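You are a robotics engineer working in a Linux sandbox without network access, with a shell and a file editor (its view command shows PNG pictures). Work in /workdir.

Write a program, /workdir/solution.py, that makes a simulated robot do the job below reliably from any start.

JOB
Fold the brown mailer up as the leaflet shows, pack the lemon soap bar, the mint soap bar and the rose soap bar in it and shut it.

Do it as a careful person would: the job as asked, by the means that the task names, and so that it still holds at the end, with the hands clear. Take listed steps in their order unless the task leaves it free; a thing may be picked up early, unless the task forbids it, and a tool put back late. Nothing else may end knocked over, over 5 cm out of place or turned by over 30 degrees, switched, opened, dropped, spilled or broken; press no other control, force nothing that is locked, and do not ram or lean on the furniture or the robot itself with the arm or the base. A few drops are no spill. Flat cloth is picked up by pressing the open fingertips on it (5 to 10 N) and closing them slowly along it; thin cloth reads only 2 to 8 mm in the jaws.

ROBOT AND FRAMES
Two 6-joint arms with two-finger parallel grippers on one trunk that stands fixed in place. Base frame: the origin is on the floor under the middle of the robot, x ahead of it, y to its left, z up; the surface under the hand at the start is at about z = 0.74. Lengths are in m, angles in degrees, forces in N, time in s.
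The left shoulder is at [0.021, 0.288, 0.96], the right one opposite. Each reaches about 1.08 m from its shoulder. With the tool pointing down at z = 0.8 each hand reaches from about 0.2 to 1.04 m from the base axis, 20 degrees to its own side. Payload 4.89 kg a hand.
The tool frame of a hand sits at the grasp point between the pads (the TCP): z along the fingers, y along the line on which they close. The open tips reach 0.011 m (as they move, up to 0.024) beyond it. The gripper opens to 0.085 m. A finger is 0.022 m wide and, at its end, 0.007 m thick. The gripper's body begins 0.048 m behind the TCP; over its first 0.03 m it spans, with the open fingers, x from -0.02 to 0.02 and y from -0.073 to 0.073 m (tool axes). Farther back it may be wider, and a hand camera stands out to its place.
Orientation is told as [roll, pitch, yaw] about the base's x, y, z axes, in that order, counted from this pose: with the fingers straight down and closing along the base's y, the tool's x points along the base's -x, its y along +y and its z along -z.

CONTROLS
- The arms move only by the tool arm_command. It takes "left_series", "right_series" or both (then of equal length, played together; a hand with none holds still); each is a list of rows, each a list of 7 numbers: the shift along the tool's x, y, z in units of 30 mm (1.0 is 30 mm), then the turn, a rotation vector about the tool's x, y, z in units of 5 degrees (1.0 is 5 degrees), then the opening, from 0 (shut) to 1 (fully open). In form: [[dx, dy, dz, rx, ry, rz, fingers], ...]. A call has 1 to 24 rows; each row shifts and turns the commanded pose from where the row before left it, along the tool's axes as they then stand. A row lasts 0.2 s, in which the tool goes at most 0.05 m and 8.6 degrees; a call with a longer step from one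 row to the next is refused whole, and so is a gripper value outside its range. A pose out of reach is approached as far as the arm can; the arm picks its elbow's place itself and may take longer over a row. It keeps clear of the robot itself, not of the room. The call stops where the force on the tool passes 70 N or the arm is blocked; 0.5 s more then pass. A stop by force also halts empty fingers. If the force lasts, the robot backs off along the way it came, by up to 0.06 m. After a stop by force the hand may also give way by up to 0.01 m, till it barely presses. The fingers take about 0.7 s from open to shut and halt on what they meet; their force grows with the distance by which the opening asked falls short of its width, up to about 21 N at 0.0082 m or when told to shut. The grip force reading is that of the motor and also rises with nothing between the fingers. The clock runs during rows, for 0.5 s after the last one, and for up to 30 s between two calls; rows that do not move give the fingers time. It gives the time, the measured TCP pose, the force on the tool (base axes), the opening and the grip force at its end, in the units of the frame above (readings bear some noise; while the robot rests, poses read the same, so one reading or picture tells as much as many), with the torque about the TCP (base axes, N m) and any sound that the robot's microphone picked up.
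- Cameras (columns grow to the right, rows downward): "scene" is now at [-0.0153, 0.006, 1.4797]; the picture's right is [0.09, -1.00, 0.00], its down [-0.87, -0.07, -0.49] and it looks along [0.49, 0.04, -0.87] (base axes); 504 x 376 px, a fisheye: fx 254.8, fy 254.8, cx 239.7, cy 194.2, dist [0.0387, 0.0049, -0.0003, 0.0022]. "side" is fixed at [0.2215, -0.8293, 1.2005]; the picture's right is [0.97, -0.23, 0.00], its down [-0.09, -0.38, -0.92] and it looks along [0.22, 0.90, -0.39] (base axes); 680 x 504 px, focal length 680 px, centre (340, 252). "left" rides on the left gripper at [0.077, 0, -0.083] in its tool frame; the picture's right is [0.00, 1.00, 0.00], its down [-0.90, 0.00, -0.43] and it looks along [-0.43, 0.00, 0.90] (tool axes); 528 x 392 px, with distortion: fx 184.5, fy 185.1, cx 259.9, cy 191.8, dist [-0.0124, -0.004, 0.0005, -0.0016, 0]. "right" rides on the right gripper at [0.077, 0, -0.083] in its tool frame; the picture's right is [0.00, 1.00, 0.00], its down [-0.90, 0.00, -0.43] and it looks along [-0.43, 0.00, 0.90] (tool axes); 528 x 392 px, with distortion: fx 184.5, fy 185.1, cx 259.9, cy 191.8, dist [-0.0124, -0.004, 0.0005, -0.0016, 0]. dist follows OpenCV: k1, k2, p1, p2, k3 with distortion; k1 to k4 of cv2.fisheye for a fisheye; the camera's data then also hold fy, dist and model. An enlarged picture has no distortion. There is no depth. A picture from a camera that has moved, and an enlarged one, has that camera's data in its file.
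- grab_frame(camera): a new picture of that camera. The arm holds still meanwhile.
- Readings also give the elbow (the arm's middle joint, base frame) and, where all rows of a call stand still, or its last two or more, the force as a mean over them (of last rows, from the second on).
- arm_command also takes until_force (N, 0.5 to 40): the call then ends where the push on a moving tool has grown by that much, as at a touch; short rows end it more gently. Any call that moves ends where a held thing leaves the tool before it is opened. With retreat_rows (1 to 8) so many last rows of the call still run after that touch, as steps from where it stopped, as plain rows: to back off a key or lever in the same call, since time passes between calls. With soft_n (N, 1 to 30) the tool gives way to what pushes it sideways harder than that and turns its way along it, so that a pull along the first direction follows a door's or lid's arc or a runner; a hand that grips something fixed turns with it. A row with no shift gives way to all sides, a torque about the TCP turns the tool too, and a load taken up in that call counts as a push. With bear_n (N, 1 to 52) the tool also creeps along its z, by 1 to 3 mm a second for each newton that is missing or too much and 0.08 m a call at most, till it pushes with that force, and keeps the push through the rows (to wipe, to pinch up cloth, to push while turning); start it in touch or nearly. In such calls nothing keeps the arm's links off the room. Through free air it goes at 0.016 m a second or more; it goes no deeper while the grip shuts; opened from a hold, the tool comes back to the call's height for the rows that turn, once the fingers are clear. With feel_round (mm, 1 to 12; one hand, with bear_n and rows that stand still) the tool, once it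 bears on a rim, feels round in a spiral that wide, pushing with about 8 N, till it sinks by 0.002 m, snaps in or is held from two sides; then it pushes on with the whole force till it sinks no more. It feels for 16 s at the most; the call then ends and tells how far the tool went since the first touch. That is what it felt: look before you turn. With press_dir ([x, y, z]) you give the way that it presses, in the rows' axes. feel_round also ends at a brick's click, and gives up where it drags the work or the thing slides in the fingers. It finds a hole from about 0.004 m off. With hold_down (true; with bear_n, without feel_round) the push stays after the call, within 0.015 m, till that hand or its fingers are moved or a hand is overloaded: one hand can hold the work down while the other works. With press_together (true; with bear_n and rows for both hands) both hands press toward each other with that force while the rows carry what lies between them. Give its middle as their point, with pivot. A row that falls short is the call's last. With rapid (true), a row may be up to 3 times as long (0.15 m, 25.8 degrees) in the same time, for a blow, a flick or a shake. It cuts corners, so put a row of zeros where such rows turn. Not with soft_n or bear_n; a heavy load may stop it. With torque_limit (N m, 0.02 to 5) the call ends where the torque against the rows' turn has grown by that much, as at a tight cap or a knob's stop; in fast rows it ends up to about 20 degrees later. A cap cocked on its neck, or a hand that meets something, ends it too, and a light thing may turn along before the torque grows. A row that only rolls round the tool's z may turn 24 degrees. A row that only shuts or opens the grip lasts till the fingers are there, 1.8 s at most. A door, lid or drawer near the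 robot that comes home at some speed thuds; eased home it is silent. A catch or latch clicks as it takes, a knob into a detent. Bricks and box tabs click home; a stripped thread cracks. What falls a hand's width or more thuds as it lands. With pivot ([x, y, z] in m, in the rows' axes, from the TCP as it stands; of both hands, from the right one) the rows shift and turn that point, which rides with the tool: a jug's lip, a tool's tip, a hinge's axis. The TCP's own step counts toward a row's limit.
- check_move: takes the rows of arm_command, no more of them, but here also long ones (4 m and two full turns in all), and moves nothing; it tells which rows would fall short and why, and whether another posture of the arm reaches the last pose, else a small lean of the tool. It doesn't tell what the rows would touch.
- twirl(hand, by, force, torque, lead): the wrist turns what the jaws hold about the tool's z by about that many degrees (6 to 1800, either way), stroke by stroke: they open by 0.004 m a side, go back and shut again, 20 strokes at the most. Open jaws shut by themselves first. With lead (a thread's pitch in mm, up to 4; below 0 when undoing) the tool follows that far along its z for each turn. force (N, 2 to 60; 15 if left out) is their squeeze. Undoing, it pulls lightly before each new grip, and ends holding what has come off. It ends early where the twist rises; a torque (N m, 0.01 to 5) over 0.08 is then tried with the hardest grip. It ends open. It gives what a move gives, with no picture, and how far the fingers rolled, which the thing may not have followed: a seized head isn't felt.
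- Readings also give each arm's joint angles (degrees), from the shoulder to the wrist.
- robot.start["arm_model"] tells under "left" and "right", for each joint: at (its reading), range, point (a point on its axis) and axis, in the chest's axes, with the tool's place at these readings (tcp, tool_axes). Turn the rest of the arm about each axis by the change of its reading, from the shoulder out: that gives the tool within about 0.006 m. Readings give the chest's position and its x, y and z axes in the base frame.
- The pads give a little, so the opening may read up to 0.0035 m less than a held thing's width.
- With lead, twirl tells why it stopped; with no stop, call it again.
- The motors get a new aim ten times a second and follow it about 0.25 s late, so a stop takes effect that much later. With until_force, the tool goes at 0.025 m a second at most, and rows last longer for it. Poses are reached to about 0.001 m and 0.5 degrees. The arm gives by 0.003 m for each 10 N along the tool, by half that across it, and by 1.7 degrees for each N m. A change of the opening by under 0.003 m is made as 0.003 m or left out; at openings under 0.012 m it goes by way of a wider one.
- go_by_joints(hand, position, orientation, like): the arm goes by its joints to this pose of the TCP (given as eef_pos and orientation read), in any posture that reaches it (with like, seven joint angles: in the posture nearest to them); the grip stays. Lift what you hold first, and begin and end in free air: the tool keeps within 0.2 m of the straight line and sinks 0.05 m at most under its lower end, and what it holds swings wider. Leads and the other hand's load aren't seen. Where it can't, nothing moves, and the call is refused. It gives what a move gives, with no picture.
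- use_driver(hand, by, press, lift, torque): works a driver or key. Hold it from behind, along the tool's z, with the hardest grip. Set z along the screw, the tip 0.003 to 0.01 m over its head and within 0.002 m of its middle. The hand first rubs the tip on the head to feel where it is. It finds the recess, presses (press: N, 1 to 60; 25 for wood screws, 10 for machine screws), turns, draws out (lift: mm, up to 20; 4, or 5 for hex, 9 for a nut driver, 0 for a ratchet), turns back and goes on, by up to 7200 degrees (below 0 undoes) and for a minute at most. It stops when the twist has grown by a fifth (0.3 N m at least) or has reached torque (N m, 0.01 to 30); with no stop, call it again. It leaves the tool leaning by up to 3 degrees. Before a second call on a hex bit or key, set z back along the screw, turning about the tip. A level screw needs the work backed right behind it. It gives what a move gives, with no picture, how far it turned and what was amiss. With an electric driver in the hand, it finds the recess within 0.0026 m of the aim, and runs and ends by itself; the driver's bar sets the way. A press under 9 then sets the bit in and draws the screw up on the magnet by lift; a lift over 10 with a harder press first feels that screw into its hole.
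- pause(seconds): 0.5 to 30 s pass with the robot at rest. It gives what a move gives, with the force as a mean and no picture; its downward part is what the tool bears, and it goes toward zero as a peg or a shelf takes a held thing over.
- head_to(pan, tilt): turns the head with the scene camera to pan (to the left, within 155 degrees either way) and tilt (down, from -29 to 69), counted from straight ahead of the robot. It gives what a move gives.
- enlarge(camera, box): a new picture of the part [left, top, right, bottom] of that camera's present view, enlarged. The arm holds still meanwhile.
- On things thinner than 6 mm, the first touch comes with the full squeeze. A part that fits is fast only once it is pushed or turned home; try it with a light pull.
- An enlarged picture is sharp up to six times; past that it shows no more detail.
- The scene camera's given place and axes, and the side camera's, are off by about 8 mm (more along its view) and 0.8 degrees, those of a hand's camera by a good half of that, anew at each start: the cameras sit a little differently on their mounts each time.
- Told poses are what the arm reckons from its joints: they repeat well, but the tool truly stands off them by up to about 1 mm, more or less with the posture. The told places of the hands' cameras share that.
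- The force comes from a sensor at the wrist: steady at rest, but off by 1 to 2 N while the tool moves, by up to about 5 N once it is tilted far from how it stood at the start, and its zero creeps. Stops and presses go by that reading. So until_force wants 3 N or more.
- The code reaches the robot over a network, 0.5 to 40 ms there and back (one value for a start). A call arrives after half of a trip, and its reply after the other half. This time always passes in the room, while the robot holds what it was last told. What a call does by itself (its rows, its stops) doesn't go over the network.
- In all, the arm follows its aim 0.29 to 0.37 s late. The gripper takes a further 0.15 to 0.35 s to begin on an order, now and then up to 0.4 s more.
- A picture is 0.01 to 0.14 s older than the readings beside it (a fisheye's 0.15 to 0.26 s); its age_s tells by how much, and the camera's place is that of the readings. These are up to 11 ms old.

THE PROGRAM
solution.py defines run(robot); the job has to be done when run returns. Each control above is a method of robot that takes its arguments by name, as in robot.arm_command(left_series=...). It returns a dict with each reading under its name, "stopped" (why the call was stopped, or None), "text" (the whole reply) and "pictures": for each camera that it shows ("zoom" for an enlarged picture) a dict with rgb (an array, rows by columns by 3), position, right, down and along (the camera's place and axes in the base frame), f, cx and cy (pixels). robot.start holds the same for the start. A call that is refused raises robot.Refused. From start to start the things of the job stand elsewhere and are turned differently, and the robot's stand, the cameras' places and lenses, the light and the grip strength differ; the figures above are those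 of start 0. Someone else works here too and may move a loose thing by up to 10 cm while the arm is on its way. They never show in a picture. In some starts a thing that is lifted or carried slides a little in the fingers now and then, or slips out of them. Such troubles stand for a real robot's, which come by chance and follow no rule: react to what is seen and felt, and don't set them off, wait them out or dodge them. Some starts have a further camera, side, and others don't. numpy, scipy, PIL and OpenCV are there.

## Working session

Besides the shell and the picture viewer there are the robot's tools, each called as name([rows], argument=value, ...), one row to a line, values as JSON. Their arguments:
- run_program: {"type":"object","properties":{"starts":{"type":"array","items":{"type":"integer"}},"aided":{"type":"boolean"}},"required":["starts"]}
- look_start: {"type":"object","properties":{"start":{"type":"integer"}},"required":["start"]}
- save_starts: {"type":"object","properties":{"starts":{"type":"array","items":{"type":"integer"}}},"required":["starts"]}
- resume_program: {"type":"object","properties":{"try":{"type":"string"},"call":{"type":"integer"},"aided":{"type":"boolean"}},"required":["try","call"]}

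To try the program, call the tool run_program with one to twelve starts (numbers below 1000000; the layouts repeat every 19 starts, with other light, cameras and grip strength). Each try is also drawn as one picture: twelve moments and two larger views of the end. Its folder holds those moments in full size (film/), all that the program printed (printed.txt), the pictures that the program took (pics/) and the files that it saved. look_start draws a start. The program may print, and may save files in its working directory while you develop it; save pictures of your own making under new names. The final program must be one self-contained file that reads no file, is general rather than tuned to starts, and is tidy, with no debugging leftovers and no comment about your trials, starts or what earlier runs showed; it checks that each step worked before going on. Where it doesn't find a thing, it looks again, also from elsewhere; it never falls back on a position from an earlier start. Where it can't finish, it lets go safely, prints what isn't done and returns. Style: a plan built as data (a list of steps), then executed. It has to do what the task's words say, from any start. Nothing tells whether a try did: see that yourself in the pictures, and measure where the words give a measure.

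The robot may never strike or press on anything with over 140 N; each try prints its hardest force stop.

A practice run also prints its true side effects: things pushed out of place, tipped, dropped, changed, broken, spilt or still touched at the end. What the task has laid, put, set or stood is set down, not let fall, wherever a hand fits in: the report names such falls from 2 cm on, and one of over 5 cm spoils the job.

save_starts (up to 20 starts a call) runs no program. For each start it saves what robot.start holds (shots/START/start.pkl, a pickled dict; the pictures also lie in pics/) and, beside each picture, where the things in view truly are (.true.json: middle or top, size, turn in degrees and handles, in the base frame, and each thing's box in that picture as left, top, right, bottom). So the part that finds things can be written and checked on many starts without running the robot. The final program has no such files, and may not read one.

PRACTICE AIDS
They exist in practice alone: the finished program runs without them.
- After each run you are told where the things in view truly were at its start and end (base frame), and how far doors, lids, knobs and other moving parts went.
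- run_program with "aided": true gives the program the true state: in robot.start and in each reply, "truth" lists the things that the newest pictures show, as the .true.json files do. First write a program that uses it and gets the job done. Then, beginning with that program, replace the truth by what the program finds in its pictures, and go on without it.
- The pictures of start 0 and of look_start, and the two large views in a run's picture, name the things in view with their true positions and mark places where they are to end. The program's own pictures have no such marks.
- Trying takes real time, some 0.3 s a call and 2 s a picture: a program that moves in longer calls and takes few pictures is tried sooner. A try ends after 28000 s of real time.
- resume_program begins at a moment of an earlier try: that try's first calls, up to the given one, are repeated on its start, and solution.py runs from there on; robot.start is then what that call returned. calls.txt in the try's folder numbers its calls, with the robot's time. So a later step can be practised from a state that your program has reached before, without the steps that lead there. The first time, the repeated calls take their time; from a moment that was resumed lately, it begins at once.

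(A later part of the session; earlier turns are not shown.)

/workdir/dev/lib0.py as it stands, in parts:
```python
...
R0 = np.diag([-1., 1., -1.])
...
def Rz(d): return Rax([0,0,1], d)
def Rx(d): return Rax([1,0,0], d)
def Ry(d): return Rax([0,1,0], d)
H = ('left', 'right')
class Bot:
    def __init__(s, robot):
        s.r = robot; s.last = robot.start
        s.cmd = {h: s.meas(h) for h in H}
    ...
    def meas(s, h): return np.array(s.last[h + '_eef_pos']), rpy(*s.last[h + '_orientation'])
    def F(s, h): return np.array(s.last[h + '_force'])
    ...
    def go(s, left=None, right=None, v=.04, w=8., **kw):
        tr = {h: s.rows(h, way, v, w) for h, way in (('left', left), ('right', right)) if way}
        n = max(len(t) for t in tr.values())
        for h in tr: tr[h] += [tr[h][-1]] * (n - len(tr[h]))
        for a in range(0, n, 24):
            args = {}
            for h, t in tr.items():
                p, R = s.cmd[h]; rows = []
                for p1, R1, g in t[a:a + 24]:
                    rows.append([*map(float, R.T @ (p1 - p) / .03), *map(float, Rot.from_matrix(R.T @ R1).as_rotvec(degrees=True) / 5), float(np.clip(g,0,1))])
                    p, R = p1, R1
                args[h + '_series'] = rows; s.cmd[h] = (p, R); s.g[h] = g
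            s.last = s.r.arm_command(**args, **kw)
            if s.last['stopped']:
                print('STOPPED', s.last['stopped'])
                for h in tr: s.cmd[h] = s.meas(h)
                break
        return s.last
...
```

run_program(starts=[0], aided=true)

```text
start 0: the program ran to its end; ended at 17 s after 19 calls; force stops 0; side effects: none; picture: runs/003_start0/film.png
truly, at the start (base frame, m): brown mailer middle [0.353, -0.044, 0.741], turned -96.0 degrees; lemon soap bar middle [0.58, 0.125, 0.748], turned -33.0 degrees; brown mailer inside top [0.357, -0.044, 0.743], turned -96.0 degrees; mint soap bar middle [0.478, -0.254, 0.748], turned 62.0 degrees; rose soap bar middle [0.59, -0.301, 0.748], turned -170.0 degrees; filter housing middle [0.565, -0.503, 0.789], turned -90.0 degrees; blue button middle [0.52, 0.23, 0.747], turned -90.0 degrees; red ringed valve middle [0.45, 0.23, 0.774], turned -90.0 degrees; brown mailer left lid wing middle [0.528, 0.044, 0.741], turned to 0.0 degrees (shut 90.0, open 0.0); filter housing middle [0.475, -0.503, 0.789], turned -90.0 degrees; brown mailer left back ear middle [0.446, 0.06, 0.741], turned to 0.0 degrees (shut 90.0, open 0.0); red button middle [0.52, 0.288, 0.747], turned -90.0 degrees; blue ringed valve middle [0.45, 0.288, 0.774], turned -90.0 degrees; brown mailer left inner wall middle [0.373, 0.149, 0.741], turned to -0.0 degrees (shut 90.0, open 0.0); brown mailer left wall top middle [0.37, 0.115, 0.741], turned to -0.0 degrees (shut 90.0, open 0.0); brown mailer left outer wall middle [0.366, 0.081, 0.741], turned to -0.0 degrees (shut 90.0, open 0.0)
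truly, at the end (base frame, m): brown mailer middle [0.353, -0.044, 0.741], turned -96.0 degrees; lemon soap bar middle [0.58, 0.125, 0.748], turned -33.0 degrees; brown mailer inside top [0.357, -0.044, 0.743], turned -96.0 degrees; mint soap bar middle [0.478, -0.254, 0.748], turned 62.0 degrees; rose soap bar middle [0.59, -0.301, 0.748], turned -170.0 degrees; brown mailer right inner wall middle [0.333, -0.237, 0.741], turned to -0.0 degrees (shut 90.0, open 0.0); brown mailer right wall top middle [0.337, -0.203, 0.741], turned to -0.0 degrees (shut 90.0, open 0.0); brown mailer right outer wall middle [0.34, -0.168, 0.741], turned to -0.0 degrees (shut 90.0, open 0.0); brown mailer right back ear middle [0.423, -0.164, 0.741], turned to 0.0 degrees (shut 90.0, open 0.0); brown mailer right front ear middle [0.261, -0.147, 0.741], turned to -0.0 degrees (shut 90.0, open 0.0); brown mailer right lid wing middle [0.506, -0.165, 0.741], turned to 0.0 degrees (shut 90.0, open 0.0); red ringed valve middle [0.45, 0.23, 0.774], turned -90.0 degrees; blue ringed valve middle [0.45, 0.288, 0.774], turned -90.0 degrees; spout ring middle [0.367, 0.255, 0.746], turned -90.0 degrees; valve collar middle [0.355, 0.335, 0.754], turned -90.0 degrees; filter housing middle [0.385, -0.503, 0.789], turned -90.0 degrees
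truly, parts that move: brown mailer left lid wing turns from 90 (shut) to 0 (open) degrees: 0 at the start, 0 to 0 on the way, 0 at the end; brown mailer left back ear turns from 90 (shut) to 0 (open) degrees: 0 at the start, 0 to 0 on the way, 0 at the end; brown mailer left inner wall turns from 90 (shut) to 0 (open) degrees: -0 at the start, -0 to -0 on the way, -0 at the end; brown mailer left wall top turns from 90 (shut) to 0 (open) degrees: -0 at the start, -0 to -0 on the way, -0 at the end; brown mailer left outer wall turns from 90 (shut) to 0 (open) degrees: -0 at the start, -0 to -0 on the way, -0 at the end; brown mailer right back ear turns from 90 (shut) to 0 (open) degrees: 0 at the start, 0 to 0 on the way, 0 at the end; brown mailer right lid wing turns from 90 (shut) to 0 (open) degrees: 0 at the start, 0 to 0 on the way, 0 at the end; brown mailer back wall turns from 90 (shut) to 0 (open) degrees: -0 at the start, -0 to -0 on the way, -0 at the end
t_grasp_force: 0.0
right_joint angles: [5.2, -7.3, 0.0, 121.5, 114.2, 90.0, 5.2]
right_elbow: [0.0048, -0.4178, 1.382]
left joints allow a turn about the tool's z of: [200.0, -140.0]
right joints allow a turn about the tool's z of: [170.0, -180.0]
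chest position: [-0.0003, -0.0001, 0.96]
chest axes: [[1.0, -0.0001, 0.0], [0.0001, 1.0, 0.0], [0.0, 0.0, 1.0]]
head pan, tilt: [4.9, 60.7]
dict_keys(['stopped', 'text', 'clock', 'left_eef_pos', 'left_orientation', 'left_force', 'left_torque', 'left_grip_width', 'left_grasp_force', 'left_joint angles', 'left_elbow', 'right_eef_pos', 'right_orientation', 'right_force', 'right_torque', 'right_grip_width', 'right_grasp_force', 'right_joint angles', 'right_elbow', "left joints allow a turn about the tool's z of", "right joints allow a turn about the tool's z of", 'chest position', 'chest axes', 'head pan, tilt', 'truth', 'pictures']) dict_keys([])
 left p [0.4502 0.0499 0.9804] err [ 0.2 -0.1  0.4] aerr 0.2 F [ 0.7  0.3 -0.4] w 0.0
 right p [ 0.4501 -0.25    0.9795] err [ 0.1  0.  -0.5] aerr 0.1 F [ 1.4  0.  -1.1] w 0.0851
 left p [0.3998 0.2498 0.9995] err [-0.2 -0.2 -0.5] aerr 0.1 F [ 0.4 -0.4 -0.6] w 0.0
 right p [ 0.3998 -0.0438  0.9601] err [-0.2  0.2  0.1] aerr 0.1 F [0.7 0.6 1.1] w 0.0851
taken
['brown mailer', 'lemon soap bar', 'brown mailer inside', 'mint soap bar', 'rose soap bar', 'brown mailer back wall', 'red ringed valve', 'blue ringed valve', 'brown mailer left back ear', 'brown mailer lid', 'brown mailer right back ear', 'brown mailer front wall', 'brown mailer left outer wall', 'spout ring', 'brown mailer right outer wall', 'valve collar']
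 left p [0.3998 0.2498 0.9995] err [-0.2 -0.2 -0.5] aerr 0.2 F [-0.3  0.2  0. ] w 0.0
 right p [ 0.3597 -0.2602  0.9005] err [-0.3 -0.2  0.5] aerr 0.4 F [-0.2 -0.2  1.1] w 0.0
[5.0, -14.3, 0.0, 140.0, 125.6, 90.2, -70.8]
 left p [0.3998 0.2498 0.9995] err [-0.2 -0.2 -0.5] aerr 0.2 F [0.  0.4 0. ] w 0.0
 right p [ 0.3597 -0.2603  0.9005] err [-0.3 -0.3  0.5] aerr 0.4 F [-0.1 -0.2  0.7] w 0.0851
[5.0, -14.3, 0.0, 140.0, 125.6, 90.2, -70.8]
 left p [0.3998 0.2498 0.9995] err [-0.2 -0.2 -0.5] aerr 0.2 F [0.  0.4 0. ] w 0.0
 right p [ 0.3597 -0.2602  0.9005] err [-0.3 -0.2  0.5] aerr 0.4 F [-0.1  0.4  1. ] w 0.0428
[5.0, -14.3, 0.0, 140.0, 125.6, 90.2, -70.8]
 left p [0.3998 0.2498 0.9995] err [-0.2 -0.2 -0.5] aerr 0.2 F [0.  0.2 0. ] w 0.0
 right p [ 0.3597 -0.2603  0.9005] err [-0.3 -0.3  0.5] aerr 0.3 F [0.  0.2 0.3] w 0.0
[4.7, -14.4, 0.0, 140.1, 125.5, 89.8, 18.7]
```

```bash
cd /workdir; d=$(ls -d runs/* | tail -1); cat $d/printed.txt | cut -c1-400; ls $d/pics; cat $d/calls.txt
```

```text
clock: 1.8
left_eef_pos: [0.4502, 0.0499, 0.9804]
left_orientation: [0.2, 0.0, 0.1]
left_force: [0.7, 0.3, -0.4]
left_torque: [-0.03, 0.11, 0.01]
left_grip_width: 0.0
left_grasp_force: 11.2
left_joint angles: [29.1, 8.5, 0.0, 105.3, 113.6, 90.2, 29.2]
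left_elbow: [0.1111, 0.3831, 1.3799]
right_eef_pos: [0.4501, -0.25, 0.9795]
right_orientation: [0.0, -0.1, 0.0]
right_force: [1.4, 0.0, -1.1]
right_torque: [0.0, 0.18, 0.01]
right_grip_width: 0.0851
right_grasp_force: 0.0
right_joint angles: [5.2, -7.3, 0.0, 121.5, 114.2, 90.0, 5.2]
right_elbow: [0.0048, -0.4178, 1.382]
left joints allow a turn about the tool's z of: [200.0, -140.0]
right joints allow a turn about the tool's z of: [170.0, -180.0]
chest position: [-0.0003, -0.0001, 0.96]
chest axes: [[1.0, -0.0001, 0.0], [0.0001, 1.0, 0.0], [0.0, 0.0, 1.0]]
head pan, tilt: [4.9, 60.7]
dict_keys(['stopped', 'text', 'clock', 'left_eef_pos', 'left_orientation', 'left_force', 'left_torque', 'left_grip_width', 'left_grasp_force', 'left_joint angles', 'left_elbow', 'right_eef_pos', 'right_orientation', 'right_force', 'right_torque', 'right_grip_width', 'right_grasp_force', 'right_joint angles', 'right_elbow', "left joints allow a turn about the tool's z of", "right joints allow a tur
 left p [0.4502 0.0499 0.9804] err [ 0.2 -0.1  0.4] aerr 0.2 F [ 0.7  0.3 -0.4] w 0.0
 right p [ 0.4501 -0.25    0.9795] err [ 0.1  0.  -0.5] aerr 0.1 F [ 1.4  0.  -1.1] w 0.0851
 left p [0.3998 0.2498 0.9995] err [-0.2 -0.2 -0.5] aerr 0.1 F [ 0.4 -0.4 -0.6] w 0.0
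 right p [ 0.3998 -0.0438  0.9601] err [-0.2  0.2  0.1] aerr 0.1 F [0.7 0.6 1.1] w 0.0851
taken
['brown mailer', 'lemon soap bar', 'brown mailer inside', 'mint soap bar', 'rose soap bar', 'brown mailer back wall', 'red ringed valve', 'blue ringed valve', 'brown mailer left back ear', 'brown mailer lid', 'brown mailer right back ear', 'brown mailer front wall', 'brown mailer left outer wall', 'spout ring', 'brown mailer right outer wall', 'valve collar']
 left p [0.3998 0.2498 0.9995] err [-0.2 -0.2 -0.5] aerr 0.2 F [-0.3  0.2  0. ] w 0.0
 right p [ 0.3597 -0.2602  0.9005] err [-0.3 -0.2  0.5] aerr 0.4 F [-0.2 -0.2  1.1] w 0.0
[5.0, -14.3, 0.0, 140.0, 125.6, 90.2, -70.8]
 left p [0.3998 0.2498 0.9995] err [-0.2 -0.2 -0.5] aerr 0.2 F [0.  0.4 0. ] w 0.0
 right p [ 0.3597 -0.2603  0.9005] err [-0.3 -0.3  0.5] aerr 0.4 F [-0.1 -0.2  0.7] w 0.0851
[5.0, -14.3, 0.0, 140.0, 125.6, 90.2, -70.8]
 left p [0.3998 0.2498 0.9995] err [-0.2 -0.2 -0.5] aerr 0.2 F [0.  0.4 0. ] w 0.0
 right p [ 0.3597 -0.2602  0.9005] err [-0.3 -0.2  0.5] aerr 0.4 F [-0.1  0.4  1. ] w 0.0428
[5.0, -14.3, 0.0, 140.0, 125.6, 90.2, -70.8]
 left p [0.3998 0.2498 0.9995] err [-0.2 -0.2 -0.5] aerr 0.2 F [0.  0.2 0. ] w 0.0
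 right p [ 0.3597 -0.2603  0.9005] err [-0.3 -0.3  0.5] aerr 0.3 F [0.  0.2 0.3] w 0.0
[4.7, -14.4, 0.0, 140.1, 125.5, 89.8, 18.7]
000_left.json
000_left.png
000_right.json
000_right.png
000_scene.json
000_scene.png
000_side.json
000_side.png
002_zoom.json
002_zoom.png
004_right.json
004_right.png
007_zoom.json
007_zoom.png
008_zoom.json
008_zoom.png
009_zoom.json
009_zoom.png
010_zoom.json
010_zoom.png
011_zoom.json
011_zoom.png
012_zoom.json
012_zoom.png
014_zoom.json
014_zoom.png
017_zoom.json
017_zoom.png
019_zoom.json
019_zoom.png
022_zoom.json
022_zoom.png
1 1.8 s arm_command
2 1.8 s enlarge
3 3.8 s arm_command
4 3.8 s grab_frame
5 5.8 s arm_command
6 5.8 s enlarge
7 5.8 s enlarge
8 5.9 s enlarge
9 5.9 s enlarge
10 5.9 s enlarge
11 5.9 s enlarge
12 9.1 s arm_command
13 9.1 s enlarge
14 11.6 s arm_command
15 11.6 s enlarge
16 13.6 s arm_command
17 13.6 s enlarge
18 17.2 s arm_command
19 17.2 s enlarge
```

```bash
cd /workdir; cat > dev/mont.py <<'EOF'
import sys,glob
from PIL import Image, ImageDraw
def mont(files,out,cols=3,size=None):
    ims=[Image.open(f).convert('RGB') for f in files]
    w=size or max(i.size[0] for i in ims)
    ims=[i.resize((w,int(i.size[1]*w/i.size[0])),Image.LANCZOS) for i in ims]
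    h=max(i.size[1] for i in ims)
    M=Image.new('RGB',(cols*w,((len(ims)+cols-1)//cols)*h))
    for k,(i,f) in enumerate(zip(ims,files)):
        ImageDraw.Draw(i).text((3,3),f.split('/')[-1],fill=(255,255,0))
        M.paste(i,((k%cols)*w,(k//cols)*h))
    M.save(out)
if __name__=='__main__':
    mont(sys.argv[4:],sys.argv[1],int(sys.argv[2]),int(sys.argv[3]) or None)
EOF
d=runs/003_start0/pics; python3 dev/mont.py pics/m.png 2 0 $d/014_zoom.png $d/017_zoom.png $d/019_zoom.png $d/022_zoom.png
cat > dev/cam.py <<'EOF'
import numpy as np, cv2, json
def load(f):
    c=json.load(open(f.replace('.png','.json'))); c['rgb']=cv2.imread(f)[:,:,::-1].copy(); return c
def project(c,P):
    P=np.asarray(P,float)-np.array(c['position'])
    x,y,z=P@np.array(c['right']),P@np.array(c['down']),P@np.array(c['along'])
    x,y=x/z,y/z
    if c.get('model')=='fisheye':
        r=np.hypot(x,y)+1e-12; t=np.arctan(r); k=c['dist']; s=t*(1+k[0]*t**2+k[1]*t**4+k[2]*t**6+k[3]*t**8)/r; x,y=x*s,y*s
    elif 'dist' in c:
        k1,k2,p1,p2,k3=c['dist']; r2=x*x+y*y; s=1+k1*r2+k2*r2**2+k3*r2**3
        x,y=x*s+2*p1*x*y+p2*(r2+2*x*x), y*s+p1*(r2+2*y*y)+2*p2*x*y
    return np.stack([c['f']*x+c['cx'],c.get('fy',c['f'])*y+c['cy']],-1)
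def rect(c,o,u,v,ur,vr,res):
    U,V=np.meshgrid(np.arange(ur[0],ur[1],res),np.arange(vr[1],vr[0],-res))
    P=np.array(o)+U[...,None]*np.array(u)+V[...,None]*np.array(v)
    q=project(c,P).astype(np.float32)
    return cv2.remap(c['rgb'],q[...,0],q[...,1],cv2.INTER_CUBIC)
EOF
python3 - <<'EOF'
import sys; sys.path.insert(0,'dev')
from cam import *
a=np.radians(-96); u=[np.cos(a),np.sin(a),0]; v=[-np.sin(a),np.cos(a),0]
c=load('runs/003_start0/pics/007_zoom.png')
im=rect(c,[.353,-.044,.743],u,v,(-.26,.26),(-.14,.3),.0004)
for x in np.arange(-.25,.26,.05):
    X=int((x+.26)/.0004); cv2.line(im,(X,0),(X,10),(255,255,0)); cv2.putText(im,'%d'%round(x*1000),(X,22),0,.4,(255,255,0))
for y in np.arange(-.1,.3,.05):
    Y=int((.3-y)/.0004); cv2.line(im,(0,Y),(10,Y),(255,255,0)); cv2.putText(im,'%d'%round(y*1000),(12,Y),0,.4,(255,255,0))
cv2.imwrite('pics/r.png',im[:,:,::-1])
EOF
```

```text
(no output)
```

View /workdir/pics/m.png

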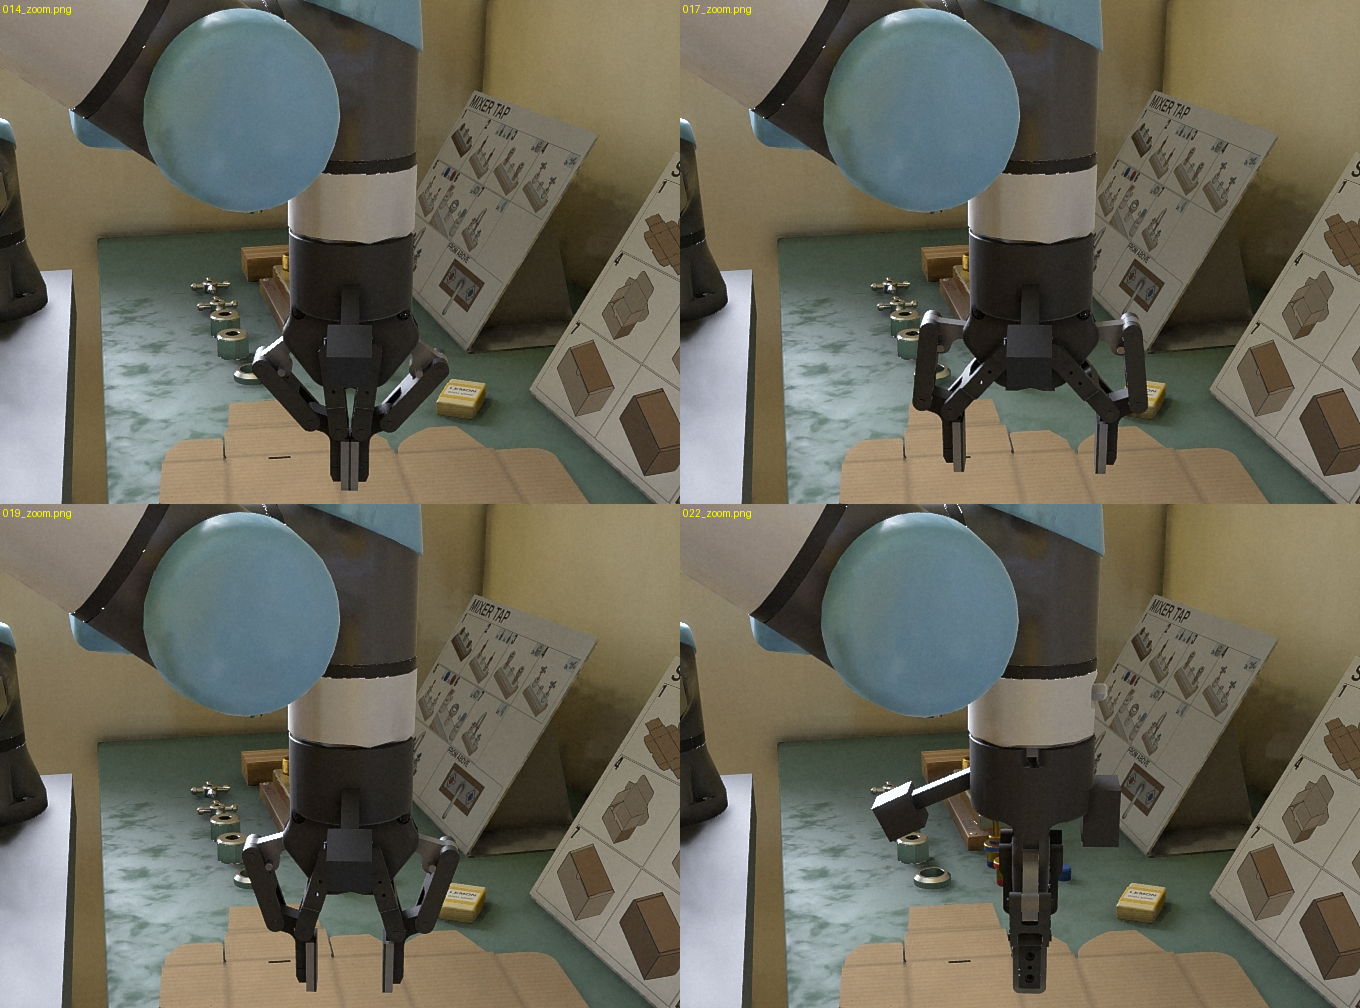

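View /workdir/pics/r.png

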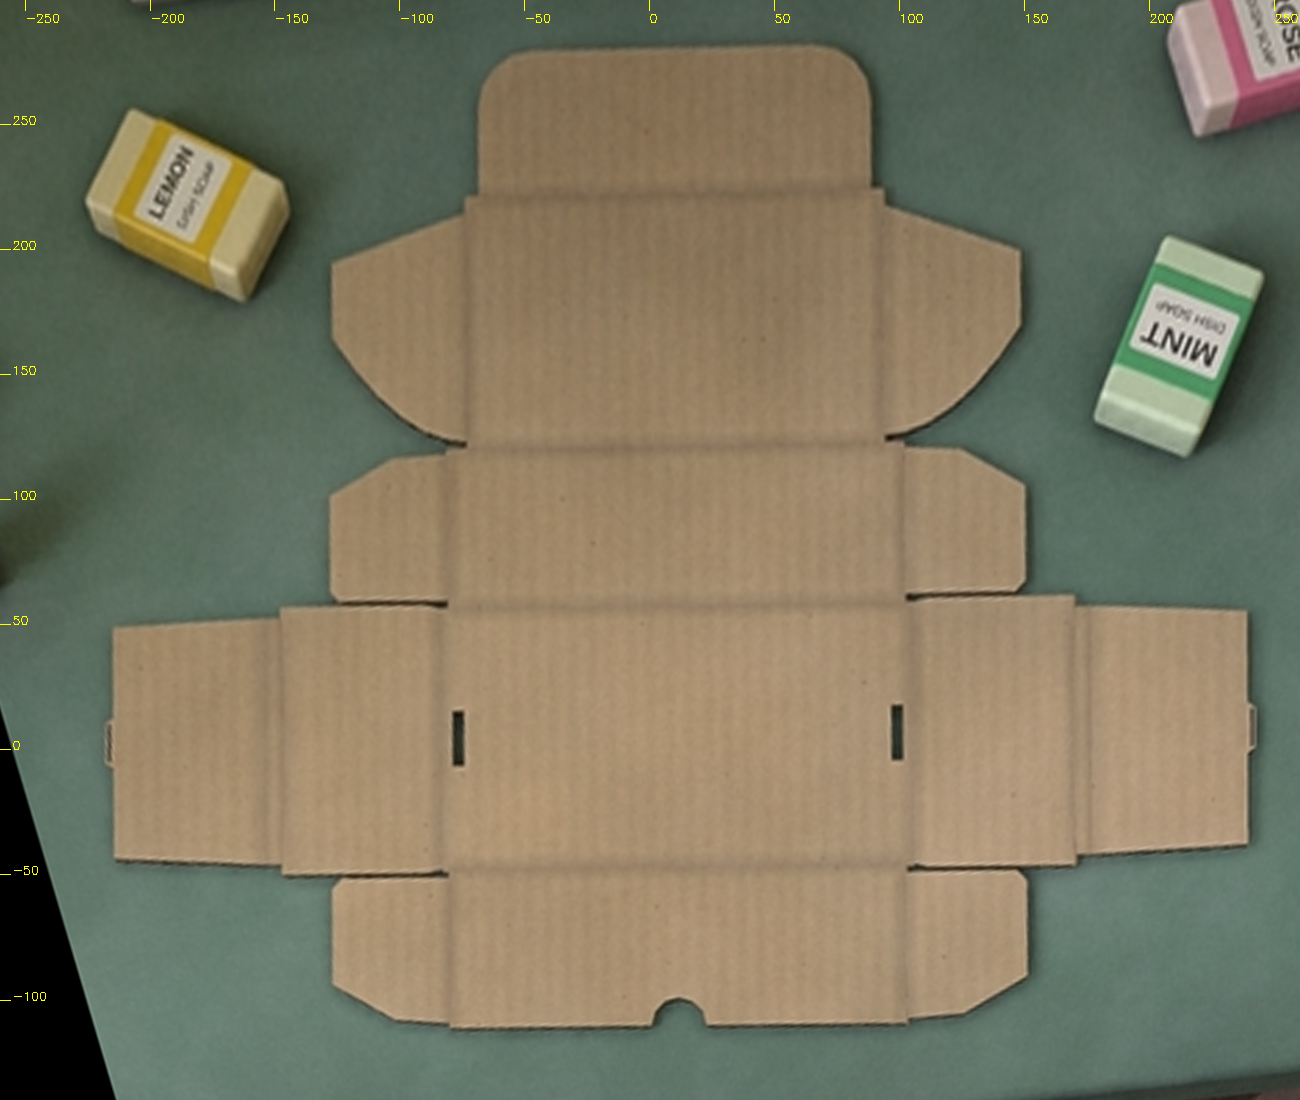

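```bash
cd /workdir && cat >> dev/lib0.py <<'EOF'
TIP = .024
class Fr:
    """mailer frame; u right, v to the lid, w up, mm"""
    def __init__(s, x, y, yaw): s.o = np.array([x, y, .74]); s.R = Rz(yaw); s.yaw = yaw
    def P(s, u, v, w): return s.o + s.R @ np.array([u, v, w]) / 1000
    def inv(s, p): return s.R.T @ (np.asarray(p) - s.o) * 1000
    def ori(s, spin=0, lu=0, lv=0):
        """spin 0: camera toward -v. lu/lv: the body leans toward +u/+v"""
        return s.R @ Ry(lu) @ Rx(-lv) @ Rz(90 + spin) @ R0
    def T(s, u, v, w, R, g=None, tip=TIP): return (s.P(u, v, w) - R[:, 2] * tip, R, g)
def frame(rep):
    m = [t for t in rep['truth'] if t['name'] == 'brown mailer'][0]
    return Fr(m['centre'][0], m['centre'][1], m['yaw'])
def angles(rep):
    out = []
    for t in rep['truth']:
        if t['name'] == 'brown mailer': out.append('M%s/%s/t%s' % (t['centre'], t['yaw'], t['tilt']))
        elif 'now' in t and 'mailer' in t['name']:
            out.append(''.join(w[0] for w in t['name'].split()[2:]).upper() + '=%g' % t['now'])
    return ' '.join(out)
def st(b, M, tag, hs=H):
    s = tag
    for h in hs:
        p, R = b.meas(h)
        s += ' | %s tip %s F %s' % (h[0], np.round(M.inv(p + R[:, 2] * TIP), 1), np.round(M.R.T @ b.F(h), 1))
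    print(s, '|', angles(b.last), '|', b.last.get('sound', ''))
EOF
cat > dev/e2.py <<'EOF'
def run(robot):
    b = Bot(robot); M = frame(robot.start)
    RL = M.ori(0, lu=-25, lv=10); RR = M.ori(0, lu=0)
    b.go(left=[M.T(-60, 10, 150, RL, 0.), M.T(-60, 10, 15, RL, 0.)], right=[M.T(60, -128, 150, RR, 0.), M.T(60, -128, 12, RR, 0.)])
    st(b, M, 'above')
    b.go(left=[M.T(-60, 10, -5, RL)], v=.003, until_force=6)
    print(b.last['text'][:300])
    st(b, M, 'ltouch')
    b.go(right=[M.T(60, -128, -5, RR)], v=.002, until_force=3)
    st(b, M, 'rtouch')
    b.last = robot.pause(seconds=.5); st(b, M, 'rest')
    z = M.inv(b.meas('right')[0])[2] - 24
    b.go(right=[M.T(60, -128, z + 1.2, RR)]); st(b, M, 'up')
    b.go(right=[M.T(60, -120, z + 1.2, RR)], v=.001, until_force=3); st(b, M, 'edge')
    b.last = robot.grab_frame(camera='right'); b.last = robot.pause(seconds=.5); st(b, M, 'rest')
    v0 = M.inv(b.meas('right')[0])[1]
    r = -51.7 - (v0 + 11)
    print('r', r)
    for a in (5, 10, 20, 30, 45, 60):
        b.go(right=[M.T(60, -51.7 - 11 - (r - .3) * np.cos(np.radians(a)), z + 1.2 + r * np.sin(np.radians(a)), RR)], v=.005)
        st(b, M, 'a%d' % a, ['right'])
    b.last = robot.enlarge(camera='side', box=[170,170,510,480]); print(angles(b.last))
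    b.go(right=[M.T(60, -140, 70, RR)]); st(b, M, 'away', ['right'])
    b.last = robot.enlarge(camera='side', box=[170,170,510,480]); print(angles(b.last))
EOF
cat dev/lib0.py dev/e2.py > solution.py
```

```text
(no output)
```

run_program(starts=[0], aided=true)

```text
start 0: the program ran to its end; ended at 20 s after 17 calls; force stops 0; side effects: parcel is still touched; picture: runs/004_start0/film.png
truly, at the start (base frame, m): brown mailer middle [0.353, -0.044, 0.741], turned -96.0 degrees; lemon soap bar middle [0.58, 0.125, 0.748], turned -33.0 degrees; brown mailer inside top [0.357, -0.044, 0.743], turned -96.0 degrees; mint soap bar middle [0.478, -0.254, 0.748], turned 62.0 degrees; rose soap bar middle [0.59, -0.301, 0.748], turned -170.0 degrees; filter housing middle [0.565, -0.503, 0.789], turned -90.0 degrees; blue button middle [0.52, 0.23, 0.747], turned -90.0 degrees; red ringed valve middle [0.45, 0.23, 0.774], turned -90.0 degrees; brown mailer left lid wing middle [0.528, 0.044, 0.741], turned to 0.0 degrees (shut 90.0, open 0.0); filter housing middle [0.475, -0.503, 0.789], turned -90.0 degrees; brown mailer left back ear middle [0.446, 0.06, 0.741], turned to 0.0 degrees (shut 90.0, open 0.0); red button middle [0.52, 0.288, 0.747], turned -90.0 degrees; blue ringed valve middle [0.45, 0.288, 0.774], turned -90.0 degrees; brown mailer left inner wall middle [0.373, 0.149, 0.741], turned to -0.0 degrees (shut 90.0, open 0.0); brown mailer left wall top middle [0.37, 0.115, 0.741], turned to -0.0 degrees (shut 90.0, open 0.0); brown mailer left outer wall middle [0.366, 0.081, 0.741], turned to -0.0 degrees (shut 90.0, open 0.0)
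truly, at the end (base frame, m): brown mailer middle [0.357, -0.044, 0.741], turned -95.0 degrees; lemon soap bar middle [0.58, 0.125, 0.748], turned -33.0 degrees; brown mailer inside top [0.361, -0.044, 0.743], turned -95.0 degrees; mint soap bar middle [0.478, -0.254, 0.748], turned 62.0 degrees; rose soap bar middle [0.59, -0.301, 0.748], turned -170.0 degrees; brown mailer left outer wall middle [0.367, 0.081, 0.742], turned to 0.0 degrees (shut 90.0, open 0.0); brown mailer left back ear middle [0.447, 0.062, 0.742], turned to 0.0 degrees (shut 90.0, open 0.0); brown mailer left wall top middle [0.37, 0.115, 0.742], turned to -0.0 degrees (shut 90.0, open 0.0); brown mailer back wall middle [0.44, -0.051, 0.742], turned to 0.0 degrees (shut 90.0, open 0.0); brown mailer left front ear middle [0.284, 0.075, 0.742], turned to 0.0 degrees (shut 90.0, open 0.0); brown mailer front wall middle [0.274, -0.037, 0.741], turned to 0.0 degrees (shut 90.0, open 0.0); brown mailer right front ear middle [0.266, -0.15, 0.742], turned to 0.0 degrees (shut 90.0, open 0.0); brown mailer left inner wall middle [0.372, 0.149, 0.742], turned to -0.0 degrees (shut 90.0, open 0.0); brown mailer left lid wing middle [0.529, 0.047, 0.742], turned to 0.0 degrees (shut 90.0, open 0.0); brown mailer lid middle [0.521, -0.057, 0.742], turned to -0.0 degrees (shut 90.0, open 0.0); brown mailer right outer wall middle [0.347, -0.169, 0.742], turned to 0.0 degrees (shut 90.0, open 0.0)
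truly, parts that move: brown mailer left lid wing turns from 90 (shut) to 0 (open) degrees: 0 at the start, 0 to 0 on the way, 0 at the end; brown mailer left back ear turns from 90 (shut) to 0 (open) degrees: 0 at the start, 0 to 0 on the way, 0 at the end; brown mailer left inner wall turns from 90 (shut) to 0 (open) degrees: -0 at the start, -0 to -0 on the way, -0 at the end; brown mailer left wall top turns from 90 (shut) to 0 (open) degrees: -0 at the start, -0 to -0 on the way, -0 at the end; brown mailer left outer wall turns from 90 (shut) to 0 (open) degrees: -0 at the start, -0 to -0 on the way, 0 at the end; brown mailer right front ear turns from 90 (shut) to 0 (open) degrees: -0 at the start, -0 to -0 on the way, 0 at the end; brown mailer front wall turns from 90 (shut) to 0 (open) degrees: 0 at the start, 0 to 0 on the way, 0 at the end; brown mailer back wall turns from 90 (shut) to 0 (open) degrees: -0 at the start, -0 to -0 on the way, 0 at the end
ht hand): the force on the tool changed by as much as was asked; the commanded pose now lies on the row's line, as far along as the tool got
rtouch | l tip [-60.4   9.7   6.4] F [-0.6 -0.1 -0.5] | r tip [  59.5 -128.3    0.4] F [ 0.8 -0.1  0.8] | M[0.353, -0.044, 0.741]/-96.0/t0 LOW=0 RFE=-0 FW=0 LBE=0 LWT=-0 BW=0 LFE=0 LIW=-0 ROW=0 LLW=0 RWT=-0 | 
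rest | l tip [-60.4   9.7   6.4] F [-1.2 -0.4 -0.7] | r tip [  59.5 -128.3    0.4] F [ 0.8 -0.2  0.2] | M[0.353, -0.044, 0.741]/-96.0/t0 LOW=0 RFE=-0 FW=0 LBE=0 LWT=-0 BW=0 LFE=0 LIW=-0 ROW=0 LLW=0 RWT=-0 | 
up | l tip [-60.4   9.7   6.4] F [-1.1 -0.  -0.7] | r tip [  60.4 -128.2    1.5] F [0.4 0.  0.5] | M[0.353, -0.044, 0.741]/-96.0/t0 LOW=0 RFE=-0 FW=0 LBE=0 LWT=-0 BW=0 LFE=0 LIW=-0 ROW=0 LLW=0 RWT=-0 | 
edge | l tip [-60.5   9.6   6.4] F [-1.2 -0.2 -0.7] | r tip [  60.1 -120.1    1.3] F [ 0.5 -1.   0.3] | M[0.356, -0.044, 0.741]/-95.0/t0 LOW=0 RFE=0 FW=0 LBE=0 LWT=-0 BW=0 LFE=0 LIW=-0 ROW=0 LLW=0 RWT=-0 | 
rest | l tip [-60.5   9.6   6.4] F [-1.2 -0.1 -0.8] | r tip [  60.  -120.2    1.3] F [ 0.2 -0.8 -0.4] | M[0.356, -0.044, 0.741]/-95.0/t0 LOW=0 RFE=0 FW=0 LBE=0 LWT=-0 BW=0 LFE=0 LIW=-0 ROW=0 LLW=0 RWT=-0 | 
r 57.377658781558694
a5 | r tip [  59.9 -119.1    6.5] F [-0.2 -0.   0.7] | M[0.356, -0.044, 0.741]/-95.0/t0 LOW=0 RFE=0 FW=0 LBE=0 LWT=-0 BW=0 LFE=0 LIW=-0 ROW=0 LLW=0 RWT=-0 | 
a10 | r tip [  59.9 -119.4   11.4] F [0.3 0.1 0.1] | M[0.356, -0.044, 0.741]/-95.0/t0 LOW=0 RFE=0 FW=0 LBE=0 LWT=-0 BW=0 LFE=0 LIW=-0 ROW=0 LLW=0 RWT=-0 | 
a20 | r tip [  59.7 -116.4   21.1] F [ 0.3 -0.7 -0.2] | M[0.356, -0.044, 0.741]/-95.0/t0 LOW=0 RFE=0 FW=0 LBE=0 LWT=-0 BW=0 LFE=0 LIW=-0 ROW=0 LLW=0 RWT=-0 | 
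a30 | r tip [  60.2 -112.4   29.9] F [-0.2 -0.5 -0.4] | M[0.357, -0.044, 0.741]/-95.0/t0 LOW=0 RFE=0 FW=0 LBE=0 LWT=-0 BW=0 LFE=0 LIW=-0 ROW=0 LLW=0 RWT=-0 | 
a45 | r tip [  60.4 -103.4   41.7] F [-0.9 -0.4  0.4] | M[0.357, -0.044, 0.741]/-95.0/t0 LOW=0 LBE=0 RFE=0 FW=0 LWT=-0 BW=0 LFE=0 LIW=-0 ROW=0 LLW=0 RWT=-0 | 
a60 | r tip [ 60.3 -91.7  50.6] F [ 0.  -0.2 -0.2] | M[0.357, -0.044, 0.741]/-95.0/t0 LOW=0 LBE=0 RFE=0 LWT=-0 FW=0 BW=0 LFE=0 LIW=-0 ROW=0 RWT=-0 LLW=0 | 
M[0.357, -0.044, 0.741]/-95.0/t0 LOW=0 LBE=0 RFE=0 LWT=-0 FW=0 BW=0 LFE=0 LIW=-0 ROW=0 RWT=-0 LLW=0
away | r tip [  60.1 -140.3   69.7] F [-0.2 -0.3  0.3] | M[0.357, -0.044, 0.742]/-95.0/t0 LOW=0 LBE=0 LWT=-0 BW=0 LFE=0 FW=0 RFE=0 LIW=-0 LLW=0 L=-0 ROW=0 | 
M[0.357, -0.044, 0.741]/-95.0/t0 LOW=0 LBE=0 LWT=-0 BW=0 LFE=0 FW=0 RFE=0 LIW=-0 LLW=0 L=-0 ROW=0
```

```bash
cd /workdir && python3 - <<'EOF'
s=open('dev/lib0.py').read()
s=s.replace("H = ('left', 'right')","""H = ('left', 'right')
_log = open('log.txt', 'w')
def print(*a): _log.write(' '.join(str(x) for x in a) + '\\n'); _log.flush()""")
s=s.replace("print('STOPPED', s.last['stopped'])","print('STOPPED', s.last['stopped'][:110])")
s=s.replace("b.last.get('sound', ''))","[l for l in b.last['text'].split('\\n') if 'sound' in l.lower() or 'heard' in l.lower()] or '')")
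open('dev/lib0.py','w').write(s)
EOF
cat > dev/e2.py <<'EOF'
def run(robot):
    b = Bot(robot); M = frame(robot.start)
    RL = M.ori(0, lu=-25, lv=10); RR = M.ori(0, lu=0)
    b.go(left=[M.T(-50, 20, 150, RL, 0.), M.T(-50, 20, 15, RL, 0.)], right=[M.T(60, -128, 150, RR, 0.), M.T(60, -128, 12, RR, 0.)])
    b.go(left=[M.T(-50, 20, 2, RL)], right=[M.T(60, -128, 1.2, RR)], v=.003)
    st(b, M, 'ltouch')
    b.go(right=[M.T(60, -118, 1.2, RR)], v=.001, until_force=3); st(b, M, 'edge')
    b.last = robot.grab_frame(camera='right'); b.last = robot.pause(seconds=.5); st(b, M, 'rest')
    v0 = M.inv(b.meas('right')[0])[1]
    r = -51.7 - (v0 + 11)
    print('r', r)
    for a in (0, 3, 6, 10, 20, 30, 45, 60):
        b.go(right=[M.T(60, -51.7 - 11 - (r - .6) * np.cos(np.radians(a)), 1.2 + r * np.sin(np.radians(a)), RR)], v=.005)
        st(b, M, 'a%d' % a)
    b.last = robot.enlarge(camera='side', box=[170,170,510,480]); print(angles(b.last))
    b.go(right=[M.T(60, -140, 70, RR)]); st(b, M, 'away', ['right'])
    b.last = robot.enlarge(camera='side', box=[170,170,510,480]); print(angles(b.last))
EOF
cat dev/lib0.py dev/e2.py > solution.py
cat > dev/l <<'EOF'
#!/bin/bash
cd /workdir; d=$(ls -d runs/* | tail -1); f=$(find $d -name log.txt | head -1); echo $f; cat $f | cut -c1-${1:-260}; ls $d/pics | grep png | grep -v ^000 | tr '\n' ' '; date
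EOF
chmod +x dev/l
```

```text
(no output)
```

run_program(starts=[0], aided=true)

```text
start 0: the program ran to its end; ended at 18 s after 16 calls; force stops 0; side effects: parcel is still touched; picture: runs/005_start0/film.png
truly, at the start (base frame, m): brown mailer middle [0.353, -0.044, 0.741], turned -96.0 degrees; lemon soap bar middle [0.58, 0.125, 0.748], turned -33.0 degrees; brown mailer inside top [0.357, -0.044, 0.743], turned -96.0 degrees; mint soap bar middle [0.478, -0.254, 0.748], turned 62.0 degrees; rose soap bar middle [0.59, -0.301, 0.748], turned -170.0 degrees; filter housing middle [0.565, -0.503, 0.789], turned -90.0 degrees; blue button middle [0.52, 0.23, 0.747], turned -90.0 degrees; red ringed valve middle [0.45, 0.23, 0.774], turned -90.0 degrees; brown mailer left lid wing middle [0.528, 0.044, 0.741], turned to 0.0 degrees (shut 90.0, open 0.0); filter housing middle [0.475, -0.503, 0.789], turned -90.0 degrees; brown mailer left back ear middle [0.446, 0.06, 0.741], turned to 0.0 degrees (shut 90.0, open 0.0); red button middle [0.52, 0.288, 0.747], turned -90.0 degrees; blue ringed valve middle [0.45, 0.288, 0.774], turned -90.0 degrees; brown mailer left inner wall middle [0.373, 0.149, 0.741], turned to -0.0 degrees (shut 90.0, open 0.0); brown mailer left wall top middle [0.37, 0.115, 0.741], turned to -0.0 degrees (shut 90.0, open 0.0); brown mailer left outer wall middle [0.366, 0.081, 0.741], turned to -0.0 degrees (shut 90.0, open 0.0)
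truly, at the end (base frame, m): brown mailer middle [0.354, -0.044, 0.741], turned -95.0 degrees; lemon soap bar middle [0.58, 0.125, 0.748], turned -33.0 degrees; brown mailer inside top [0.358, -0.045, 0.743], turned -95.0 degrees; mint soap bar middle [0.478, -0.254, 0.748], turned 62.0 degrees; rose soap bar middle [0.59, -0.301, 0.748], turned -170.0 degrees; brown mailer left outer wall middle [0.366, 0.08, 0.742], turned to 0.0 degrees (shut 90.0, open 0.0); brown mailer left back ear middle [0.446, 0.06, 0.742], turned to 0.0 degrees (shut 90.0, open 0.0); brown mailer back wall middle [0.437, -0.052, 0.742], turned to 0.0 degrees (shut 90.0, open 0.0); brown mailer left wall top middle [0.369, 0.115, 0.742], turned to -0.0 degrees (shut 90.0, open 0.0); brown mailer left front ear middle [0.284, 0.075, 0.742], turned to 0.0 degrees (shut 90.0, open 0.0); brown mailer right front ear middle [0.263, -0.149, 0.742], turned to 0.0 degrees (shut 90.0, open 0.0); brown mailer front wall middle [0.272, -0.037, 0.742], turned to 0.0 degrees (shut 90.0, open 0.0); brown mailer left inner wall middle [0.372, 0.149, 0.742], turned to -0.0 degrees (shut 90.0, open 0.0); brown mailer left lid wing middle [0.528, 0.045, 0.742], turned to -0.0 degrees (shut 90.0, open 0.0); brown mailer lid middle [0.518, -0.059, 0.742], turned to -0.0 degrees (shut 90.0, open 0.0); brown mailer right outer wall middle [0.343, -0.169, 0.742], turned to 0.0 degrees (shut 90.0, open 0.0)
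truly, parts that move: brown mailer left lid wing turns from 90 (shut) to 0 (open) degrees: 0 at the start, 0 to 0 on the way, -0 at the end; brown mailer left back ear turns from 90 (shut) to 0 (open) degrees: 0 at the start, 0 to 0 on the way, 0 at the end; brown mailer left inner wall turns from 90 (shut) to 0 (open) degrees: -0 at the start, -0 to -0 on the way, -0 at the end; brown mailer left wall top turns from 90 (shut) to 0 (open) degrees: -0 at the start, -0 to -0 on the way, -0 at the end; brown mailer left outer wall turns from 90 (shut) to 0 (open) degrees: -0 at the start, -0 to -0 on the way, 0 at the end; brown mailer right front ear turns from 90 (shut) to 0 (open) degrees: -0 at the start, -0 to -0 on the way, 0 at the end; brown mailer front wall turns from 90 (shut) to 0 (open) degrees: 0 at the start, 0 to 0 on the way, 0 at the end; brown mailer back wall turns from 90 (shut) to 0 (open) degrees: -0 at the start, -0 to -0 on the way, 0 at the end
```

```bash
/workdir/dev/l
```

```text
runs/005_start0/log.txt
ltouch | l tip [-50.2  20.1   5.2] F [-1.6 -2.2  7. ] | r tip [  59.7 -128.2    1.3] F [-0.1  0.3  0.9] | M[0.353, -0.044, 0.741]/-96.0/t0 LOW=0 RFE=-0 FW=-0 LBE=0 BW=0 LWT=-0 LFE=0 LIW=-0 ROW=-0 LLW=-0 L=0 | 
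STOPPED stopped in row 7 (right hand): the force on the tool changed by as much as was asked; the commanded pose now l
edge | l tip [-50.3  20.7   5.9] F [-1.4  0.3  1.3] | r tip [  60.1 -123.5    1.4] F [ 0.6 -0.3  0.1] | M[0.355, -0.044, 0.741]/-95.0/t0 RFE=0 LOW=0 FW=0 LBE=0 BW=0 LWT=-0 LFE=0 LIW=-0 ROW=-0 LLW=-0 L=-0 | 
rest | l tip [-50.3  20.7   5.8] F [-1.5  0.   2. ] | r tip [  60.2 -123.6    1.4] F [ 0.5 -0.   0.4] | M[0.355, -0.044, 0.741]/-95.0/t0 RFE=0 LOW=0 FW=0 LBE=0 BW=0 LWT=-0 LFE=0 LIW=-0 ROW=-0 LLW=-0 L=-0 | 
r 60.98929614386475
a0 | l tip [-50.3  20.7   5.8] F [-1.6  0.3  1.3] | r tip [  59.5 -123.     1.3] F [-0.5 -0.3 -0.1] | M[0.355, -0.044, 0.741]/-95.0/t0 RFE=0 LOW=0 FW=0 LBE=0 BW=0 LWT=-0 LFE=0 LIW=-0 ROW=-0 LLW=-0 L=-0 | 
a3 | l tip [-50.3  20.7   5.9] F [-1.9  0.   1.5] | r tip [  59.6 -122.9    4.6] F [ 0.3 -0.3 -0.4] | M[0.355, -0.044, 0.741]/-95.0/t0 LOW=0 RFE=0 FW=0 LBE=0 BW=0 LWT=-0 LFE=0 LIW=-0 ROW=-0 LLW=-0 L=-0 | 
a6 | l tip [-50.3  20.7   5.9] F [-1.5  0.1  1.4] | r tip [  59.7 -123.     7.4] F [ 0.   0.  -0.2] | M[0.355, -0.044, 0.741]/-95.0/t0 LOW=0 RFE=0 FW=0 LBE=0 BW=0 LWT=-0 LFE=0 LIW=-0 ROW=0 LLW=-0 L=-0 | 
a10 | l tip [-50.3  20.7   5.9] F [-1.4  0.3  1.7] | r tip [  59.4 -122.2   11.7] F [-0.1 -0.4 -0.7] | M[0.355, -0.044, 0.741]/-95.0/t0 LOW=0 RFE=0 FW=0 LBE=0 BW=0 LWT=-0 LFE=0 LIW=-0 ROW=0 LLW=-0 L=-0 | 
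a20 | l tip [-50.3  20.7   5.9] F [-1.2  0.3  1.4] | r tip [  60.  -119.9   22. ] F [-0.3 -0.5 -0.4] | M[0.355, -0.044, 0.741]/-95.0/t0 LOW=0 RFE=0 LBE=0 FW=0 BW=0 LWT=-0 LFE=0 LIW=-0 ROW=0 LLW=-0 L=-0 | 
a30 | l tip [-50.3  20.7   5.8] F [-1.1  0.3  1.3] | r tip [  59.3 -115.1   31.2] F [-0.5  1.3 -0.3] | M[0.355, -0.044, 0.741]/-95.0/t0 LOW=0 LBE=0 RFE=0 FW=0 BW=0 LWT=-0 LFE=0 LIW=-0 ROW=0 LLW=-0 L=-0 | 
a45 | l tip [-50.3  20.7   5.9] F [-1.2  0.2  1.6] | r tip [  59.9 -105.5   43.8] F [-0.3 -0.  -0.5] | M[0.355, -0.044, 0.741]/-95.0/t0 LOW=0 LBE=0 BW=0 RFE=0 FW=0 LWT=-0 LFE=0 LIW=-0 ROW=0 LLW=-0 L=-0 | 
a60 | l tip [-50.3  20.6   5.9] F [-1.3 -0.   1.7] | r tip [ 60.1 -93.3  54.3] F [-0.1 -0.1  0.2] | M[0.355, -0.044, 0.741]/-95.0/t0 LOW=0 LBE=0 BW=0 RFE=0 FW=0 LWT=-0 LFE=0 LIW=-0 ROW=0 LLW=-0 L=-0 | 
M[0.355, -0.044, 0.741]/-95.0/t0 LOW=0 LBE=0 BW=0 RFE=0 FW=0 LWT=-0 LFE=0 LIW=-0 ROW=0 LLW=-0 L=-0
away | r tip [  60.1 -139.8   70. ] F [0.2 0.6 0.8] | M[0.354, -0.044, 0.741]/-95.0/t0 LOW=0 LBE=0 BW=0 LWT=-0 LFE=0 RFE=0 FW=0 LIW=-0 LLW=-0 L=-0 ROW=0 | 
M[0.354, -0.044, 0.741]/-95.0/t0 LOW=0 LBE=0 BW=0 LWT=-0 LFE=0 RFE=0 FW=0 LIW=-0 LLW=-0 L=-0 ROW=0
005_right.png 017_zoom.png 019_zoom.png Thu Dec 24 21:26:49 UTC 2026
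```

```bash
cd /workdir && cat > dev/e2.py <<'EOF'
def run(robot):
    b = Bot(robot); M = frame(robot.start)
    RL = M.ori(0, lu=-25, lv=10); RR = M.ori(0, lu=0)
    b.go(left=[M.T(-40, 20, 150, RL, 0.), M.T(-40, 20, 15, RL, 0.)], right=[M.T(60, -130, 150, RR, 0.), M.T(60, -130, 12, RR, 0.)])
    b.go(left=[M.T(-40, 20, -1, RL)], right=[M.T(60, -130, 1.2, RR)], v=.003)
    st(b, M, 'ltouch')
    b.last = robot.pause(seconds=1); st(b, M, 'rest')
    b.go(right=[M.T(60, -129, 1.2, RR)]); st(b, M, 'r only')
    b.go(right=[M.T(60, -128, 1.2, RR)], left=[M.T(-40, 20, -1, RL)]); st(b, M, 'both')
    b.go(right=[M.T(60, -127, 1.2, RR)], left=[M.T(-40, 20, -1, RL)]); st(b, M, 'both')
    for v in (-126, -125, -124.5, -124, -123.5):
        b.go(right=[M.T(60, v, 1.2, RR)]); st(b, M, 'r %s' % v)
    r = -51.7 - (-123.5 + 11)
    for a in (3, 6, 10, 20, 30, 45, 60):
        b.go(right=[M.T(60, -51.7 - 11 - r * np.cos(np.radians(a)), 1.2 + r * np.sin(np.radians(a)), RR)], v=.005)
        st(b, M, 'a%d' % a)
    b.last = robot.enlarge(camera='side', box=[170,170,510,480]); print(angles(b.last))
    b.go(right=[M.T(60, -140, 70, RR)]); st(b, M, 'away', ['right'])
    b.go(left=[M.T(-40, 20, 7, RL)]); st(b, M, 'lup')
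    b.go(left=[M.T(-40, 20, 7, RL)]*5, bear_n=15, hold_down=True, press_dir=list(RL.T @ [0,0,-1.])); st(b, M, 'bear'); print(b.last['text'][:200]); print(b.last['text'][-400:])
    b.go(right=[M.T(60, -140, 10, RR)]); st(b, M, 'r')
    b.go(right=[M.T(60, -140, -3, RR)], until_force=3); st(b, M, 'r until')
    b.go(right=[M.T(60, -140, 10, RR)]); st(b, M, 'r')
    b.go(left=[M.T(-40, 20, 30, RL)]); st(b, M, 'lup')
EOF
cat dev/lib0.py dev/e2.py > solution.py
```

```text
(no output)
```

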